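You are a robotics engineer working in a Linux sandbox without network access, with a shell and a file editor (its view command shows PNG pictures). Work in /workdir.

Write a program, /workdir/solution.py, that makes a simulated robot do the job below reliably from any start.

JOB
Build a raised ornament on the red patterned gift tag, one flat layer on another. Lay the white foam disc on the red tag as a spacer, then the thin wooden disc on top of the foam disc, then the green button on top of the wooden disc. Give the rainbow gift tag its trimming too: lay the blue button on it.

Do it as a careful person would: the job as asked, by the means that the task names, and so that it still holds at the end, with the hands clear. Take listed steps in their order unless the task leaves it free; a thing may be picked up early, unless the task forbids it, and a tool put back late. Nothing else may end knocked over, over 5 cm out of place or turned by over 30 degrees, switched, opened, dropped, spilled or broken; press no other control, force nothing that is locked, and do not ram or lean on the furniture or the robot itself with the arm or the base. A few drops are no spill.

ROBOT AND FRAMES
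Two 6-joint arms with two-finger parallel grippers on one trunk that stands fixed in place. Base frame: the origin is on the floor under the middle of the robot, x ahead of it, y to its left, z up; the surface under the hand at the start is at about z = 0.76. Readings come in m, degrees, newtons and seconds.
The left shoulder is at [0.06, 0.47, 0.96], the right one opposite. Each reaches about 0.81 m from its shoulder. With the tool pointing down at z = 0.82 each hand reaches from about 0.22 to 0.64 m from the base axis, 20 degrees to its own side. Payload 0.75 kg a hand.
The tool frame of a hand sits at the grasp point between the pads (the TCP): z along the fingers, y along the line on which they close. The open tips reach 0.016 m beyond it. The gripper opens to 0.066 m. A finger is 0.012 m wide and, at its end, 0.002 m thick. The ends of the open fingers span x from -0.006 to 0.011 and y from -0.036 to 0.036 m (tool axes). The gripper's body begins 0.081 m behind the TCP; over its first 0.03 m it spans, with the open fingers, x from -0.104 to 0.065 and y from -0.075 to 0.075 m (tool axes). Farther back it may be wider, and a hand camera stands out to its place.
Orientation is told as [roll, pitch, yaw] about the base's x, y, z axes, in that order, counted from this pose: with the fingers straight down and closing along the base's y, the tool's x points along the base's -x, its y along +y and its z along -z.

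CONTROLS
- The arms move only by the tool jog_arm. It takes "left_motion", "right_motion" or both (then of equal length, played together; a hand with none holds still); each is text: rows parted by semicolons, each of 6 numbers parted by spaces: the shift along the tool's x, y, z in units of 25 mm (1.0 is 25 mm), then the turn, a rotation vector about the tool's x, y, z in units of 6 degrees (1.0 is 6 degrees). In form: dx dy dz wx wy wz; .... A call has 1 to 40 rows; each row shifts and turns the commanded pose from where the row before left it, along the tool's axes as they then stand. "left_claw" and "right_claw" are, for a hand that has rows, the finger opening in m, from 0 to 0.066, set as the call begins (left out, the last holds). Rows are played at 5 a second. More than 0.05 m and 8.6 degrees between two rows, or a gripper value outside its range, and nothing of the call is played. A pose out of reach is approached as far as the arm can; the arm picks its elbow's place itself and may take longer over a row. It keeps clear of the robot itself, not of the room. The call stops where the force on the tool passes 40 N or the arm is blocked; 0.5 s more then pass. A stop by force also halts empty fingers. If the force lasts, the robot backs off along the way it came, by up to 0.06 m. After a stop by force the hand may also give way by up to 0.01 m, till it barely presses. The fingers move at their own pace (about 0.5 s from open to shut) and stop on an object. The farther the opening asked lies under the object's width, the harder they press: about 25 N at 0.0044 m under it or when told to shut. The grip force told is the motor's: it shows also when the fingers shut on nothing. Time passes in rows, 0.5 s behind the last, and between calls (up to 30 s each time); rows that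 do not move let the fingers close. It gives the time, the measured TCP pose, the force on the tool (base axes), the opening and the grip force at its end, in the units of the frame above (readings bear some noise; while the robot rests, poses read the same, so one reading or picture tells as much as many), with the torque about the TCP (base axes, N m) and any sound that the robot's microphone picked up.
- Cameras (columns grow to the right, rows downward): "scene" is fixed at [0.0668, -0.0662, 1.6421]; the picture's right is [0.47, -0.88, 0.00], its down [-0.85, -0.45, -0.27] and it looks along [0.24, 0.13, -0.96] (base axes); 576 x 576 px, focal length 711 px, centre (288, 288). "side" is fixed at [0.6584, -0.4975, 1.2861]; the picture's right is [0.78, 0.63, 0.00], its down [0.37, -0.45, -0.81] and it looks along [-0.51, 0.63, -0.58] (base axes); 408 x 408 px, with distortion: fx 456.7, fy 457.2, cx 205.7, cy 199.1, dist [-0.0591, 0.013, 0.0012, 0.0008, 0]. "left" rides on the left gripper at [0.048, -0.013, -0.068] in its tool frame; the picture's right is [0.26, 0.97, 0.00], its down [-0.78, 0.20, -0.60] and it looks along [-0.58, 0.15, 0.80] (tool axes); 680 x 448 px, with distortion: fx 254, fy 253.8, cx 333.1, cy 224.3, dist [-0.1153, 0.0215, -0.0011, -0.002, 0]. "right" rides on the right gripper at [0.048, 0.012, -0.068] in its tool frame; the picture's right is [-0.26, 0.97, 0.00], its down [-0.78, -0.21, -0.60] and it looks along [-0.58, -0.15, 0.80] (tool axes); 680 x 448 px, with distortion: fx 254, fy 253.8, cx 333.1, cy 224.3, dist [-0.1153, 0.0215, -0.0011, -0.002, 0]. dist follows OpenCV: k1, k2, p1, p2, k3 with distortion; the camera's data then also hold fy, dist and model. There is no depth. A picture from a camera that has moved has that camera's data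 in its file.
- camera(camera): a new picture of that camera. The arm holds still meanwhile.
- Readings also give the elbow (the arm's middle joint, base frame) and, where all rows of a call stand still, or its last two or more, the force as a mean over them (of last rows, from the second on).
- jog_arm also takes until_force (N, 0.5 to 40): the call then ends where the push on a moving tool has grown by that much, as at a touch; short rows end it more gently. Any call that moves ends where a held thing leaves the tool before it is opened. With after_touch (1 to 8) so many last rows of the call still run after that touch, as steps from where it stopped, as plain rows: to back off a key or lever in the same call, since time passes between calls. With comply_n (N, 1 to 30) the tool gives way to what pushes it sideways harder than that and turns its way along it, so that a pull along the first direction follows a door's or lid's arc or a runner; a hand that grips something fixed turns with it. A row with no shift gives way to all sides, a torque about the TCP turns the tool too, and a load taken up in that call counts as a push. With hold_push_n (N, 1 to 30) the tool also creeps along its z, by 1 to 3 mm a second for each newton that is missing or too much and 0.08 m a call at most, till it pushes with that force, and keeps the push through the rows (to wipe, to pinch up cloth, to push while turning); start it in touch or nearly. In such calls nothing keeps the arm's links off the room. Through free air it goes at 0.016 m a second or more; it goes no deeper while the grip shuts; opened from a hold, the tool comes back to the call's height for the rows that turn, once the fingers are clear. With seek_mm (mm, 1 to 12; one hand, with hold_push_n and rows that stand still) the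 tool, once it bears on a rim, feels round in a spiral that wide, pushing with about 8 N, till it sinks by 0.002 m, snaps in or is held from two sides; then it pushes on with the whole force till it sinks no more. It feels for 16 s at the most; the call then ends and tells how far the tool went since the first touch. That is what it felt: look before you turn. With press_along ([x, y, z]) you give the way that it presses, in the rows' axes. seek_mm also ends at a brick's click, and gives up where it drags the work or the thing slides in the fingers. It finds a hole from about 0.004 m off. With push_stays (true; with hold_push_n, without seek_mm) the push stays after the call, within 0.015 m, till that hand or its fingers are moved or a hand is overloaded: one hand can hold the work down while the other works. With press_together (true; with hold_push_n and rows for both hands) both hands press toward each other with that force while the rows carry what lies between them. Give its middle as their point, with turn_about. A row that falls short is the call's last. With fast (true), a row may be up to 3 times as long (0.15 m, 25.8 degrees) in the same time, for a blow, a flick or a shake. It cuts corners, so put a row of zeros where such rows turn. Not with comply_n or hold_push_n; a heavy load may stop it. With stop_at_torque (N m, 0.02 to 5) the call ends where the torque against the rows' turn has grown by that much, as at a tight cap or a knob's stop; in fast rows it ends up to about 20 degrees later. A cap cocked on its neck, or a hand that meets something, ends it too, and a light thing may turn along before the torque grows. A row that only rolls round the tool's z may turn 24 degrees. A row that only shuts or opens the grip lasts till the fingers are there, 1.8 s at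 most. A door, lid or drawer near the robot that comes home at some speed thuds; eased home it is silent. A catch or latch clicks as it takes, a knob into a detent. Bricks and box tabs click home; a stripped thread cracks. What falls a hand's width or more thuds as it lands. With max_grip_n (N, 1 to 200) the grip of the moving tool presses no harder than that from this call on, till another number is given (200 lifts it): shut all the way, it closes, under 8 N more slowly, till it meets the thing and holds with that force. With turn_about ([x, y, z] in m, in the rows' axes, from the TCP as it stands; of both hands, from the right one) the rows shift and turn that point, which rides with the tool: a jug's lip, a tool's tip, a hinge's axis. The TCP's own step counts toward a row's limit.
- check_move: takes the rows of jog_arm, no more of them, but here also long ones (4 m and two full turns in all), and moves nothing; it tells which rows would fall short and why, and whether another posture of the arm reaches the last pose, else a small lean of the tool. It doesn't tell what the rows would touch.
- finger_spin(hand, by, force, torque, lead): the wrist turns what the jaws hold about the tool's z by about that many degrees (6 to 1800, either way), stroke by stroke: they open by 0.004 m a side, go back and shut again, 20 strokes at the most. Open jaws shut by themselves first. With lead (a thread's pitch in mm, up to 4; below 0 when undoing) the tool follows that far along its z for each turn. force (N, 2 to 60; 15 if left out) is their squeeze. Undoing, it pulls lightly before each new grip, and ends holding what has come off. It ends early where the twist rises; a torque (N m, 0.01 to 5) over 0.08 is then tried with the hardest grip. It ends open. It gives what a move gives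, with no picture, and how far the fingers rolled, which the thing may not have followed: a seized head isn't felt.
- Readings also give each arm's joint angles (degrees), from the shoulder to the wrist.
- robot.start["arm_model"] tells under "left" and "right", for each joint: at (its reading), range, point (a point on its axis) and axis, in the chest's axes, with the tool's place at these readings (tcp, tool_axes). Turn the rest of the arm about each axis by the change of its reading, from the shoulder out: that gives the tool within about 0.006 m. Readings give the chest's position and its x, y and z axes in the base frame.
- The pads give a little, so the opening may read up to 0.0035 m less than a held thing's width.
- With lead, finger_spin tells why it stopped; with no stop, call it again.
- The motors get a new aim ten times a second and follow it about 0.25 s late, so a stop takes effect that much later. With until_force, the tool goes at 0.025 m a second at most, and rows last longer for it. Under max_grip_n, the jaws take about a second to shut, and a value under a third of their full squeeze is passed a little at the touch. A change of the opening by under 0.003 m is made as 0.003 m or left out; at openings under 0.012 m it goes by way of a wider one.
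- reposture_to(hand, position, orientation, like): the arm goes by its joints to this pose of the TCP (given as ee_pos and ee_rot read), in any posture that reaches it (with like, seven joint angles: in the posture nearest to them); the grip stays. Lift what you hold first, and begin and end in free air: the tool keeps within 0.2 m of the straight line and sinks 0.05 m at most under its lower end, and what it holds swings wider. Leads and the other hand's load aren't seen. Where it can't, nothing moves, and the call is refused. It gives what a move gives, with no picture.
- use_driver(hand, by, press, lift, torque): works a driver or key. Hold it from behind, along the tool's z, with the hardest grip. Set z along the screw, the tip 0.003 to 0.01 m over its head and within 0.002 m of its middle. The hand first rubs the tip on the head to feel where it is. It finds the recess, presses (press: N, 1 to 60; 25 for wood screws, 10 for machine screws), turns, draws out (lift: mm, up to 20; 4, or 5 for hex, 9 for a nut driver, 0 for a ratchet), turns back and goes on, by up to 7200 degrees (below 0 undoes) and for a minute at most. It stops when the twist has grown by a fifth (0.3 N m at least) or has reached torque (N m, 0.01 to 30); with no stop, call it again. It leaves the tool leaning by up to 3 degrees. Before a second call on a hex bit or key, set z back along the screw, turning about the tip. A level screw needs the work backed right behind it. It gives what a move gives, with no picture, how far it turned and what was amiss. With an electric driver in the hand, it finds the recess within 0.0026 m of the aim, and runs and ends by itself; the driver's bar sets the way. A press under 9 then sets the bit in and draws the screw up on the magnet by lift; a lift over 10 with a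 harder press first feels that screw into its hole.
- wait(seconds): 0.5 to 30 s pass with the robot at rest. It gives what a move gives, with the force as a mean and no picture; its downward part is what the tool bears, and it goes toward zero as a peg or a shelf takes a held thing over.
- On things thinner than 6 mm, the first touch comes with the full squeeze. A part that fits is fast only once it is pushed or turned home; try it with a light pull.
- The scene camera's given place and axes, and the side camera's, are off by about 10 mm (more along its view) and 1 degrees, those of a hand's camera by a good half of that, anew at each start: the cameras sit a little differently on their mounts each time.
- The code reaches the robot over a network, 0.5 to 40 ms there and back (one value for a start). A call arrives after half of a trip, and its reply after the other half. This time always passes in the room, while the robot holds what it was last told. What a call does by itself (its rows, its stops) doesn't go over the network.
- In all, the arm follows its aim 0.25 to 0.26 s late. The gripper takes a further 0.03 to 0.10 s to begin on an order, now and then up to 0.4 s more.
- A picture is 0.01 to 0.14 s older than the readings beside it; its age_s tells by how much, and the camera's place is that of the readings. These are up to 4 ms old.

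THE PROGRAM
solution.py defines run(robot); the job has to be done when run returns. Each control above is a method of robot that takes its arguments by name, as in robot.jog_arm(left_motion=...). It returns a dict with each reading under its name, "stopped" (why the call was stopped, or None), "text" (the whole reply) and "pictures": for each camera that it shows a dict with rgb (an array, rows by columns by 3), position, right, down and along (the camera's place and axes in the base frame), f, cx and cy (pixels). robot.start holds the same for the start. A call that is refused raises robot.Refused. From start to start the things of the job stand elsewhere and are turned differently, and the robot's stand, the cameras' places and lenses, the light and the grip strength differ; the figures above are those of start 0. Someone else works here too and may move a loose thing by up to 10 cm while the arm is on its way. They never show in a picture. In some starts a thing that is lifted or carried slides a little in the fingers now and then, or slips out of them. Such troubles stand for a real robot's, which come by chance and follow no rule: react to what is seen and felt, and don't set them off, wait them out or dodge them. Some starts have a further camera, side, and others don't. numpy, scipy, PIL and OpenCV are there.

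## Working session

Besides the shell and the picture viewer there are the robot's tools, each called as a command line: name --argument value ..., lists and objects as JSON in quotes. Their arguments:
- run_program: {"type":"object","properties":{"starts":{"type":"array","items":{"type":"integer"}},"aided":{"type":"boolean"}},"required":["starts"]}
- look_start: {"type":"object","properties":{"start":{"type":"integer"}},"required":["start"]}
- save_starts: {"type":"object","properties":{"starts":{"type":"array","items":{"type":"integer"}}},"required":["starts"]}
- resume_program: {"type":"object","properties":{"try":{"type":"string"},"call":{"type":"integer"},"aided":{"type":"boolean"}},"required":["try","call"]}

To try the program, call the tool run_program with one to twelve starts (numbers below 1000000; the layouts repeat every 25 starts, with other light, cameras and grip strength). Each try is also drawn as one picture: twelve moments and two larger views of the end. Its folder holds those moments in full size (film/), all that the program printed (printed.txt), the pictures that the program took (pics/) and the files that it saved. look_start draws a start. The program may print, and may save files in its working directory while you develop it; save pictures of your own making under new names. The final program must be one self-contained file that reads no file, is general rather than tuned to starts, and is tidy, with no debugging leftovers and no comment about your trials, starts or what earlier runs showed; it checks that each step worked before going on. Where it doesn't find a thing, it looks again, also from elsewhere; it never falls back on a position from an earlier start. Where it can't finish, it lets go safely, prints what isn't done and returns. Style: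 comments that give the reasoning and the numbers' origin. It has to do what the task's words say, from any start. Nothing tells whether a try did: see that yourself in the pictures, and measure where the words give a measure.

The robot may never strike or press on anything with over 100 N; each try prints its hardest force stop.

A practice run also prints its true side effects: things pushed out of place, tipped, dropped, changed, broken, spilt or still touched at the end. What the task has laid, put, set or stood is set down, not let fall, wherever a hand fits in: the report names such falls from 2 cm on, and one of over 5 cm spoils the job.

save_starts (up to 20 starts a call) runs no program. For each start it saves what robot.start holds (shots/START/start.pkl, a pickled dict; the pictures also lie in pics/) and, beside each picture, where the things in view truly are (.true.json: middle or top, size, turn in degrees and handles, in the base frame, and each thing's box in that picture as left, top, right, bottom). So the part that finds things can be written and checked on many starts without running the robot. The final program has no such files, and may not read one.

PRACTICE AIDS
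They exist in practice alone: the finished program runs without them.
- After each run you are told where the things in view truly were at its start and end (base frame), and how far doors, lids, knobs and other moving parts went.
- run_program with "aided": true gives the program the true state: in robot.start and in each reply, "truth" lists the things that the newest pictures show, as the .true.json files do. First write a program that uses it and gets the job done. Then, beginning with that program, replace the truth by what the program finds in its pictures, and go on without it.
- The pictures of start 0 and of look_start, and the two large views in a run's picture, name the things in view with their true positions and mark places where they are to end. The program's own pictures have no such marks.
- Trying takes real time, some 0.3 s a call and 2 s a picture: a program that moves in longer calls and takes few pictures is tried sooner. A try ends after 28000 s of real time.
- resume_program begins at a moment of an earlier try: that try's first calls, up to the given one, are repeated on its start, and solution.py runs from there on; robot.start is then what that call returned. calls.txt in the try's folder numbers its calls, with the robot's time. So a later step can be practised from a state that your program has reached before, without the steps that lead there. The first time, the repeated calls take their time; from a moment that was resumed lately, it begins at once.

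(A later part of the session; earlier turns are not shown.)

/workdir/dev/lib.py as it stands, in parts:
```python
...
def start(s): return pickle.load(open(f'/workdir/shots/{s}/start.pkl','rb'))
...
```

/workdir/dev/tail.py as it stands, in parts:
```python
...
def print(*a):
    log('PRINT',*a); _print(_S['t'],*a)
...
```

```bash
cd /workdir && sed -n 861,1288p solution.py
```

```text
        return view

    def sightings(self, disc, last, views):
        """Places where a disc may be, with score and view: where it was, then the best one anywhere, under the disc
        that goes on it too."""
        for view in views if last is not None else ():
            yield *find_disc(view, disc, around(last, 5 * MM), last[2]), view
        finds = [(*find_disc(view, disc, DISC_AREA, doubted=self.doubted[disc]), view) for view in views]
        for rider, base in BASES.items():
            if base is disc and rider in self.places:
                above = self.places[rider]
                # Only in the pile: on the bare table, the wood round a button would pass for the wooden disc.
                if self.level_at(above, disc) > TABLE or (last is not None and apart(above, last) < disc.radius):
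                    for view in views:
                        place, score = fit_disc(view, disc, np.r_[above[:2], max(above[2] - disc.height, TABLE)], 0.01)
                        # From afar, the foam's rim round the wood is only two pixels wide and scores half as much;
                        # a disc that was seen from close by to lie on it makes up for that.
                        finds.append((place, score + 0.3 * (rider in self.laid), view))
        yield max(finds, key=lambda find: find[1])

    def locate(self, thing, views):
        """Looks for a thing in the views and notes its place; tells whether it is found."""
        last = self.places.pop(thing, None)
        if thing in TAGS:
            place, turn, score = find_tag(views, thing, None if last is None else (last, self.turns[thing]))
            if score > TAG_FOUND:
                self.places[thing], self.turns[thing] = place, turn
            return score > TAG_FOUND
        for place, score, view in self.sightings(thing, last, views):
            if score > DISC_FOUND:
                self.places[thing] = place
                self.settle(thing, view)
                return True
        return False

    def settle(self, disc, view):
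        """Moves a disc's place along the view's line of sight to the highest level at which something bears it."""
        place = self.places[disc]
        ray = view.pose[:3, 3] - place
        for level in sorted([TABLE] + [self.top(thing) for thing in self.places], reverse=True):
            self.places[disc] = place + ray / ray[2] * (level - place[2])
            if self.level_at(self.places[disc], disc) == level:
                break

    def measure(self, disc, view, reach=3 * MM):
        """Refines a disc's place from a close view, in which others may hide it in part; tells whether it is there."""
        for other in DISCS:
            if other is not disc and other in self.places:
                if self.places[other][2] > self.places[disc][2] + disc.height / 2:
                    view = view.without(cylinder(other, self.places[other]))
        place, score = fit_disc(view, disc, self.places[disc], reach)
        if score > DISC_FITS:
            self.places[disc] = place
        return score > DISC_FITS

    def survey(self):
        """With both hands out of the way, finds all things anew and checks that what was laid still lies right."""
        for arm in self.arms:
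            self.park(arm)
        self.map.view = self.scene_view()
        for thing in TAGS + DISCS[::-1]:    # from the top down, as a disc is sought under the one that goes on it
            self.locate(thing, [self.map.view])
        self.restack()

    def restack(self):
        """Puts the discs at the heights of what is now known to be under them; one seen off its base isn't laid."""
        for disc, base in BASES.items():
            if disc in self.places:
                self.settle(disc, self.map.view)
                if base in self.places and not self.rests_on(disc, base, 2 * MM):       # the scatter from afar
                    self.laid.discard(disc)

    def look_around(self, thing):
        """Looks for a thing that the scene camera doesn't show from three places with each hand."""
        for arm in self.arms:
            views = []
            for x, y, yaw in STATIONS[1:]:
                arm.travel(pose_of([x, y * arm.outward, TABLE + 0.15], pointing(yaw * arm.outward)))
                views.append(self.look(arm))
            self.park(arm)
            if self.locate(thing, views + [self.scene_view()]):
                self.restack()
                return
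        if thing in DISCS:
            self.doubted[thing].clear()
        raise Trouble(f"the {thing.name} isn't found")

    # ---- what lies where

    def outside(self, thing, points):
        """How far outside a thing's outline the points lie, seen from above."""
        offsets = np.asarray(points)[..., :2] - self.places[thing][:2]
        if thing in TAGS:
            return beyond_tag(thing, self.turns[thing], offsets)
        return np.linalg.norm(offsets, axis=-1) - thing.radius

    def top(self, thing):
        return self.places[thing][2] + thing.height

    def bears(self, thing, place):
        """One disc that seems to be just beyond another's edge is on it: beside it, it would lie a radius farther."""
        return thing in self.places and self.outside(thing, place) < (3 * MM if thing in DISCS else 0)

    def level_at(self, place, disc):
        """The height at which the disc rests at that place: on the table, on a tag or on a disc laid before it."""
        earlier = set(TAGS + DISCS[:DISCS.index(disc)])
        if WOOD in earlier and WOOD in self.riders(FOAM):   # it leaves too little of the foam bare to lie on
            earlier.remove(FOAM)
        return max([TABLE] + [self.top(thing) for thing in earlier if self.bears(thing, place)])

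    def riders(self, thing):
        """The discs that lie on a thing, directly or not."""
        pile = [thing]
        for disc in DISCS:
            if disc in self.places and any(self.bears(below, self.places[disc]) and self.places[disc][2] >
                                           self.top(below) - below.height / 2 for below in pile):
                pile.append(disc)
        return pile[1:]

    def shift_pile(self, disc, place):
        shift = place - self.places[disc]
        for member in [disc] + self.riders(disc):
            self.places[member] = self.places[member] + shift

    def rests_on(self, disc, base, allowance=0.0):
        if disc not in self.places or base not in self.places:
            return False
        if base in TAGS:
            return self.outside(base, self.places[disc]) < allowance - disc.radius - 8 * MM     # well within its edges
        return apart(self.places[disc], self.places[base]) < allowance + CENTRED

    def is_done(self, disc):
        return disc in self.laid and disc in self.places and BASES[disc] in self.places

    def spot_on(self, base, disc):
        """The middle of the base's top; on a tag, the nearest place along it that no stray disc is in the way of."""
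        middle = self.places[base] + base.height * UP
        if base in TAGS:
            strays = [other for other in DISCS if other in self.places and other not in self.laid | {disc}]
            for shift in (0, 10, -10, 20, -20, 28, -28):
                spot = middle + shift * MM * heading(self.turns[base])
                if all(self.outside(other, spot) > disc.radius + 2 * MM for other in strays):
                    return spot
        return middle

    # ---- planning

    def best_yaw(self, arm, disc, place, tilt):
        """The cost and the direction of the best grip on a disc at that place; the cost is endless if out of reach."""
        straight = np.arctan2(*(place - arm.shoulder)[1::-1])
        # The ground that the fingers sweep (across and along their closing), with their flare up to the foam's height.
        sweep = np.array([(x * MM, side * (disc.radius + y * MM))
                          for x in (-8, -4, 0, 4, 8) for y in (0, 3, 6, 9) for side in (-1, 1)])
        best, riders = (np.inf, straight), self.riders(disc)
        for yaw in straight + np.radians(np.arange(-90, 91, 7.5)):
            pose = shifted(grip_pose(place, yaw, tilt), 0.03 * UP)
            stretch, bend = arm.posture(pose)
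            if stretch > REACH or bend < LEAST_BEND or not arm.clears_trunk(pose):
                continue
            closing = heading(yaw + np.pi / 2)
            cost = 0.6 * abs(yaw - straight) + max(0.0, stretch - 0.565) / 0.025    # a stretched arm is less exact
            for other in self.places.keys() - {disc}:
                if other in riders:         # met squarely, an off-centre disc on top is pushed in, and not aside
                    cost += abs((self.places[other] - self.places[disc]) @ heading(yaw)) / (2 * MM)
                elif self.bears(other, place):
                    if other in DISCS:      # one finger would meet an off-centre disc of the pile first and push it
                        cost += max(0.0, abs((place - self.places[other]) @ closing) / (2 * MM) - 1.5)
                elif self.top(other) > place[2] + 0.2 * MM:
                    lack = max(0.0, 1 - self.outside(other, place + sweep @ [heading(yaw), closing]).min() / (4 * MM))
                    cost += 0.3 * min(lack, 4) if other is RED else 4 * lack ** 2       # RED is thin enough to stand on
            best = min(best, (cost, yaw))
        return best

    def plan(self, disc, start, end):
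        """The best arm and lean for a move. Far places need a lean, and a disc must be laid with the one it had."""
        grips = []
        for arm in self.arms:
            for tilt in np.radians(np.arange(0, 29, 4)):
                first, pick_yaw = self.best_yaw(arm, disc, start, tilt)
                second, lay_yaw = self.best_yaw(arm, disc, end, tilt)
                # Past 20 degrees (0.35), little but a corner of each fingertip meets a thin disc.
                lean = np.degrees(tilt) / 10 + (tilt / 0.35) ** 4
                grips.append(Grip(first + second + lean, arm, tilt, pick_yaw, lay_yaw))
        return min(grips, key=lambda grip: grip.cost)

    def relay(self, disc, end, direct):
        """A free place in the middle over which two moves cost less than the direct one, with the first's grip."""
        spots = grid((0.27, 0.46, -0.09, 0.091), 0.03, TABLE).reshape(-1, 3).astype(float)
        room = np.min([self.outside(other, spots) for other in self.places], axis=0)
        best = (direct.cost, end, direct)
        rank = np.linalg.norm(spots[:, :2] - (0.3, 0), axis=1) + (room < disc.radius + 0.01)    # both hands reach there
        for spot in spots[np.argsort(rank)[:4]]:
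            first, second = self.plan(disc, self.places[disc], spot), self.plan(disc, spot, end)
            if first.cost + second.cost + 2 < best[0]:
                best = (first.cost + second.cost + 2, spot, first)
        return best[1:]

    # ---- acting

    @staticmethod
    def park(arm):
        """Takes a hand up and to its own side, out of the scene camera's sight of the things."""
        place = np.array([0.36, 0.43 * arm.outward, TABLE + 0.19])
        if np.linalg.norm(arm.tool[:3, 3] - place) > 0.03:
            arm.rise_to(CLEAR)
            arm.travel(pose_of(place, pointing(0)), claw=OPEN, max_grip_n=200)

    @staticmethod
    def check_hold(arm):
        if not arm.holds():
            raise Trouble(f"the {arm.disc.name} isn't in the fingers")

    def pick(self, disc, grip):
        """Steers the open fingers round a disc by looks from 40 mm and from 6 mm above it, feels down and grips."""
        if grip.cost == np.inf:
            raise Trouble(f"the {disc.name} or its place is out of reach")
        arm, bias = grip.arm, np.median(self.touches or [0])
        load = [disc] + self.riders(disc)
        extent = max(apart(self.places[part], self.places[disc]) + part.radius for part in load)
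        thickness = max(self.top(part) for part in load) - self.places[disc][2]

        def pose(height):
            # An error in the map's scale puts the fingertips too far along the line of sight; earlier touches tell it.
            grasp = grip_pose(self.places[disc], grip.pick_yaw, grip.tilt)
            sight = grasp[:3, :3] @ (arm.mount[:3, 3] - [TIP_NEAR, 0, TIP_Z])
            return shifted(grasp, height * UP + sight / sight[2] * bias)

        arm.travel(pose(CLEAR - TABLE - TIP_Z))
        arm.travel(pose(0.04), claw=min(2 * (extent + MARGIN), OPEN))
        view = self.look(arm)
        # A picture that doesn't match the map leaves the arm's offset stale, by up to 20 mm where the hand leans.
        place, score = find_disc(view, disc, around(self.places[disc], 25 * MM), self.places[disc][2])
        if score > DISC_FOUND:
            self.places[disc] = place
        if not ((score > DISC_FOUND or self.riders(disc)) and self.measure(disc, view)):
            self.doubted[disc].append(self.places.pop(disc))
            raise Trouble(f"the {disc.name} isn't where it was seen")
        for _ in range(3):
            arm.arrive(pose(thickness + 6 * MM))
            if not self.measure(disc, self.look(arm)):
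                raise Trouble(f"the {disc.name} has moved")
            if apart(arm.tool[:3, 3] + CREEP, pose(0)[:3, 3]) < 1.2 * MM:
                break
        # On the pile the fingers stop halfway down the disc, or they would take the one below along.
        foot = self.places[disc]
        felt = arm.feel_down(pose(0)[2, 3], -disc.height / 2 if on_pile(foot) else 6 * MM)
        early = arm.tool[2, 3] - pose(0)[2, 3]
        if early > disc.height + MM:
            raise Trouble(f"the fingers came down on something beside the {disc.name}")
        if felt and not on_pile(foot):
            self.touches.append(np.clip(early + bias, -2 * MM, 2 * MM))
            foot = foot + (early - np.clip(early, -MM, MM)) * UP        # beyond the scatter: it lies on the mat
        if disc is FOAM:
            arm.ease_off()                  # its gentle grip couldn't push the fingertips over the table
        arm.set_fingers(0, disc.grip)
        arm.disc, arm.held = disc, apply(np.linalg.inv(arm.tool), foot) * (1, 0, 1)     # the fingers have centred it
        if arm.gap < SHUT and not on_pile(foot):
            self.doubted[disc].append(self.places.pop(disc))
        self.check_hold(arm)
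        if disc is not FOAM:
            arm.ease_off()

    def carry(self, arm, end, axes):
        """Takes the held disc over to above end, only 14 mm above what is in the way, so that a slip does no harm."""
        start = apply(arm.tool, arm.held)
        way = np.linspace(start, end, 30)
        tops = [self.top(other) for other in self.places
                if other not in [arm.disc] + self.riders(arm.disc) and self.outside(other, way).min() < 0.04]
        height = max(tops + [end[2], self.level_at(start, arm.disc)]) + 14 * MM
        arm.rise_to(arm.tool[2, 3] + height - start[2])
        self.check_hold(arm)
        arm.travel(pose_of(np.r_[end[:2], height] - axes @ arm.held, axes), pace=20 * MM)

    def watch_held(self, arm):
        """A look from the hand, which shows whether the held disc has slid. The foam is too far out of round for it."""
        self.check_hold(arm)
        view = self.look(arm)
        self.shift_pile(arm.disc, apply(arm.tool, arm.held))
        if arm.disc is not FOAM and self.measure(arm.disc, view, 5 * MM):
            arm.held = apply(np.linalg.inv(arm.tool), self.places[arm.disc])
        return view

    def bring(self, base, end, grip):
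        """Carries the held disc to its base, and after it if that has been moved; gives the base, spot and axes."""
        arm, disc, yaw = grip.arm, grip.arm.disc, grip.lay_yaw
        origin = self.places[disc]
        for _ in range(4):
            self.carry(arm, end, pointing(yaw, grip.tilt))
            view = self.watch_held(arm)
            if base is None:
                return base, end, pointing(yaw, grip.tilt)
            if base in DISCS and self.measure(base, view, 5 * MM):
                return base, self.spot_on(base, disc), pointing(yaw, grip.tilt)
            found = self.locate(base, [view.without(cylinder(disc, self.places[disc])), self.scene_view()])
            if found and base in TAGS and apart(self.spot_on(base, disc), end) < 4 * MM:
                return base, end, pointing(yaw, grip.tilt)
            ready = found and (base in TAGS or self.rests_on(base, BASES[base], 2 * MM))
            cost, yaw = self.best_yaw(arm, disc, self.spot_on(base, disc), grip.tilt) if ready else (np.inf, 0)
            if cost > AWKWARD:
                # The base is gone, off its own place or out of this grip's reach: the disc goes back for a new plan.
                base, end, yaw = None, origin, grip.pick_yaw
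            else:
                end = self.spot_on(base, disc)
        raise Trouble(f"the place for the {disc.name} isn't seen clearly")

    def lower(self, arm, end, axes):
        """Lowers the held disc onto end. The foam would give before a touch is felt and be dragged along, so over
        the pile the disc stops at the height seen, within a millimetre of it."""
        goal = pose_of(end - axes @ arm.held, axes)
        arm.arrive(shifted(goal, 6 * MM * UP))
        self.check_hold(arm)
        felt = arm.feel_down(goal[2, 3], -1.4 * MM if on_pile(end) else 6 * MM)
        sunk = goal[2, 3] - arm.tool[2, 3]
        if on_pile(end) and sunk > 0.25 * MM:       # the fingertips would drag the disc below along as they open
            arm.ease_off(sunk)
        elif felt:
            arm.ease_off()

    def lay(self, base, end, grip):
        """Sets the held disc down on the base, or without one at end, and checks how it lies."""
        arm, disc = grip.arm, grip.arm.disc
        base, end, axes = self.bring(base, end, grip)
        self.lower(arm, end, axes)
        aim = end
        # A last look before the fingers open: a disc that is off the pile's middle is lifted and set down again.
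        for tolerance in (1.6 * MM, 2 * MM, 2.4 * MM) if base in DISCS else ():
            self.watch_held(arm)
            if apart(self.places[disc], end) < tolerance:
                break
            aim = aim + 0.5 * np.clip(end - self.places[disc], -2 * MM, 2 * MM) * (1, 1, 0)     # half of it is chance
            arm.rise_to(arm.tool[2, 3] + 8 * MM)
            self.lower(arm, aim, axes)
        self.let_go(arm)
        self.inspect(arm, disc)

    def square_up(self, disc, grip):
        """Pushes a disc that lies on the pile toward its middle, by closing the fingers round the whole pile."""
        self.pick(FOAM, grip)
        for rider in self.riders(FOAM):
            self.places[rider] = np.r_[self.places[FOAM][:2], self.places[rider][2]]
        self.let_go(grip.arm)
        self.inspect(grip.arm, disc)

    def inspect(self, arm, disc):
        """A close look at a disc that was let go and at its pile, from the top down, to tell which are laid right."""
        view = self.look(arm)
        pile = [other for other in DISCS[::-1]
                if other is disc or other in self.riders(disc) or disc in self.riders(other)]
        if all([self.measure(member, view, 6 * MM) for member in pile]):
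            self.laid.add(disc)
        self.laid -= {member for member in pile if not self.rests_on(member, BASES[member])}

    def let_go(self, arm):
        """Opens wide enough for the foam to spring back, or to clear the whole pile, and rises."""
        disc, foot = arm.disc, apply(arm.tool, arm.held)
        if arm.holds():
            self.shift_pile(disc, np.r_[foot[:2], self.level_at(foot, disc)])
        arm.disc = None
        if arm.gap > SHUT:                  # shut fingers may rest on a disc that they missed, and would drag it
            arm.set_fingers(2 * ((FOAM if on_pile(foot) else disc).radius + MARGIN))
        arm.rise_to(arm.tool[2, 3] + 0.03)

    def free_hands(self):
        """After a failed move: what is still in the fingers is set down where it is."""
        for arm in self.arms:
            if arm.disc:
                try:
                    if arm.gap > SHUT:
                        foot = apply(arm.tool, arm.held)
                        self.lower(arm, np.r_[foot[:2], self.level_at(foot, arm.disc)], arm.tool[:3, :3])
                finally:
                    self.let_go(arm)

    def move(self, disc, base):
        """Moves a disc onto its base or, if no one grip suits both places, to a free place on the way."""
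        end = self.spot_on(base, disc)
        grip = self.plan(disc, self.places[disc], end)
        if grip.cost > AWKWARD:
            spot, grip = self.relay(disc, end, grip)
            if spot is not end:
                base, end = None, spot
        self.pick(disc, grip)
        self.lay(base, end, grip)

    def do(self, disc, base):
        """One try at a step."""
        self.tries[disc] += 1
        for thing in (disc, base):
            if thing not in self.places:
                self.look_around(thing)
        if self.is_done(disc):
            return
        # A disc on the pile is hard to take, as its height can't be felt there; that is left to each third try.
        if base in DISCS and disc in self.riders(base) and next(self.squaring):
            grip = self.plan(FOAM, self.places[FOAM], self.places[FOAM])
            self.square_up(disc, grip)
        else:
            self.move(disc, base)

    def next_step(self):
        """The first disc that isn't done, has tries left and whose base is ready, with that base; or None."""
        ready = set(TAGS)
        for disc, base in BASES.items():
            if base in ready and self.is_done(disc):
                ready.add(disc)
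            elif base in ready and self.tries[disc] < TRIES:
                return disc, base
        return None


def run(robot):
    """Each round looks at the whole table and then does the first step that is not done, or no longer holds."""
    job = Job(robot)
    for left in range(len(DISCS) * TRIES, -1, -1):
        try:
            job.free_hands()
            if not job.calibrated:
                job.calibrate()
            job.survey()
            step = job.next_step()
            if step is None or not left:
                break
            job.do(*step)
        except (Trouble, robot.Refused) as trouble:
            print(f"A move failed: {trouble}.")
    for disc, base in BASES.items():
        if not job.is_done(disc):
            print(f"Not done: the {disc.name} isn't seen to be laid on the {base.name}.")
```

```bash
cd /workdir && tail -c 200 src/p1_view.py | cat -A | tail -5; head -3 src/p2_find.py | cat -A | cut -c1-80
python3 - <<'P'
p='src/p1_view.py'; s=open(p).read(); open(p,'w').write(s.rstrip('\n')+'\n')
P
sh dev/final.sh; python3 - <<'P'
import re
s=open('/workdir/solution.py').read()
print([s[:m.start()].count('\n')+1 for m in re.finditer(r'\n{4,}',s)])
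print([ (s[:m.start()].count('\n')+1, len(m.group(1))) for m in re.finditer(r'(\n+)# ------',s)])
P
```

```text
ess.append(alike)$
                for view, change in zip(everyone, np.linalg.solve(matrix, vector).reshape(-1, 6)):$
                    view.pose = nudged(view.pose, change)$
        return likeness$
$
$
$
# ---------------------------------------------------------------- finding the t
unused ['_', '__init__', 'run']
undefined []
1287 lines ['log(', 'log(']
[]
[(51, 3), (101, 3), (194, 3), (271, 3), (370, 3), (513, 3), (725, 3)]
```

```bash
cd /workdir && cp solution.py dev/final_v2.py && md5sum solution.py
```

```text
89e203f6f301150bdfc6339e864b1233  solution.py
```

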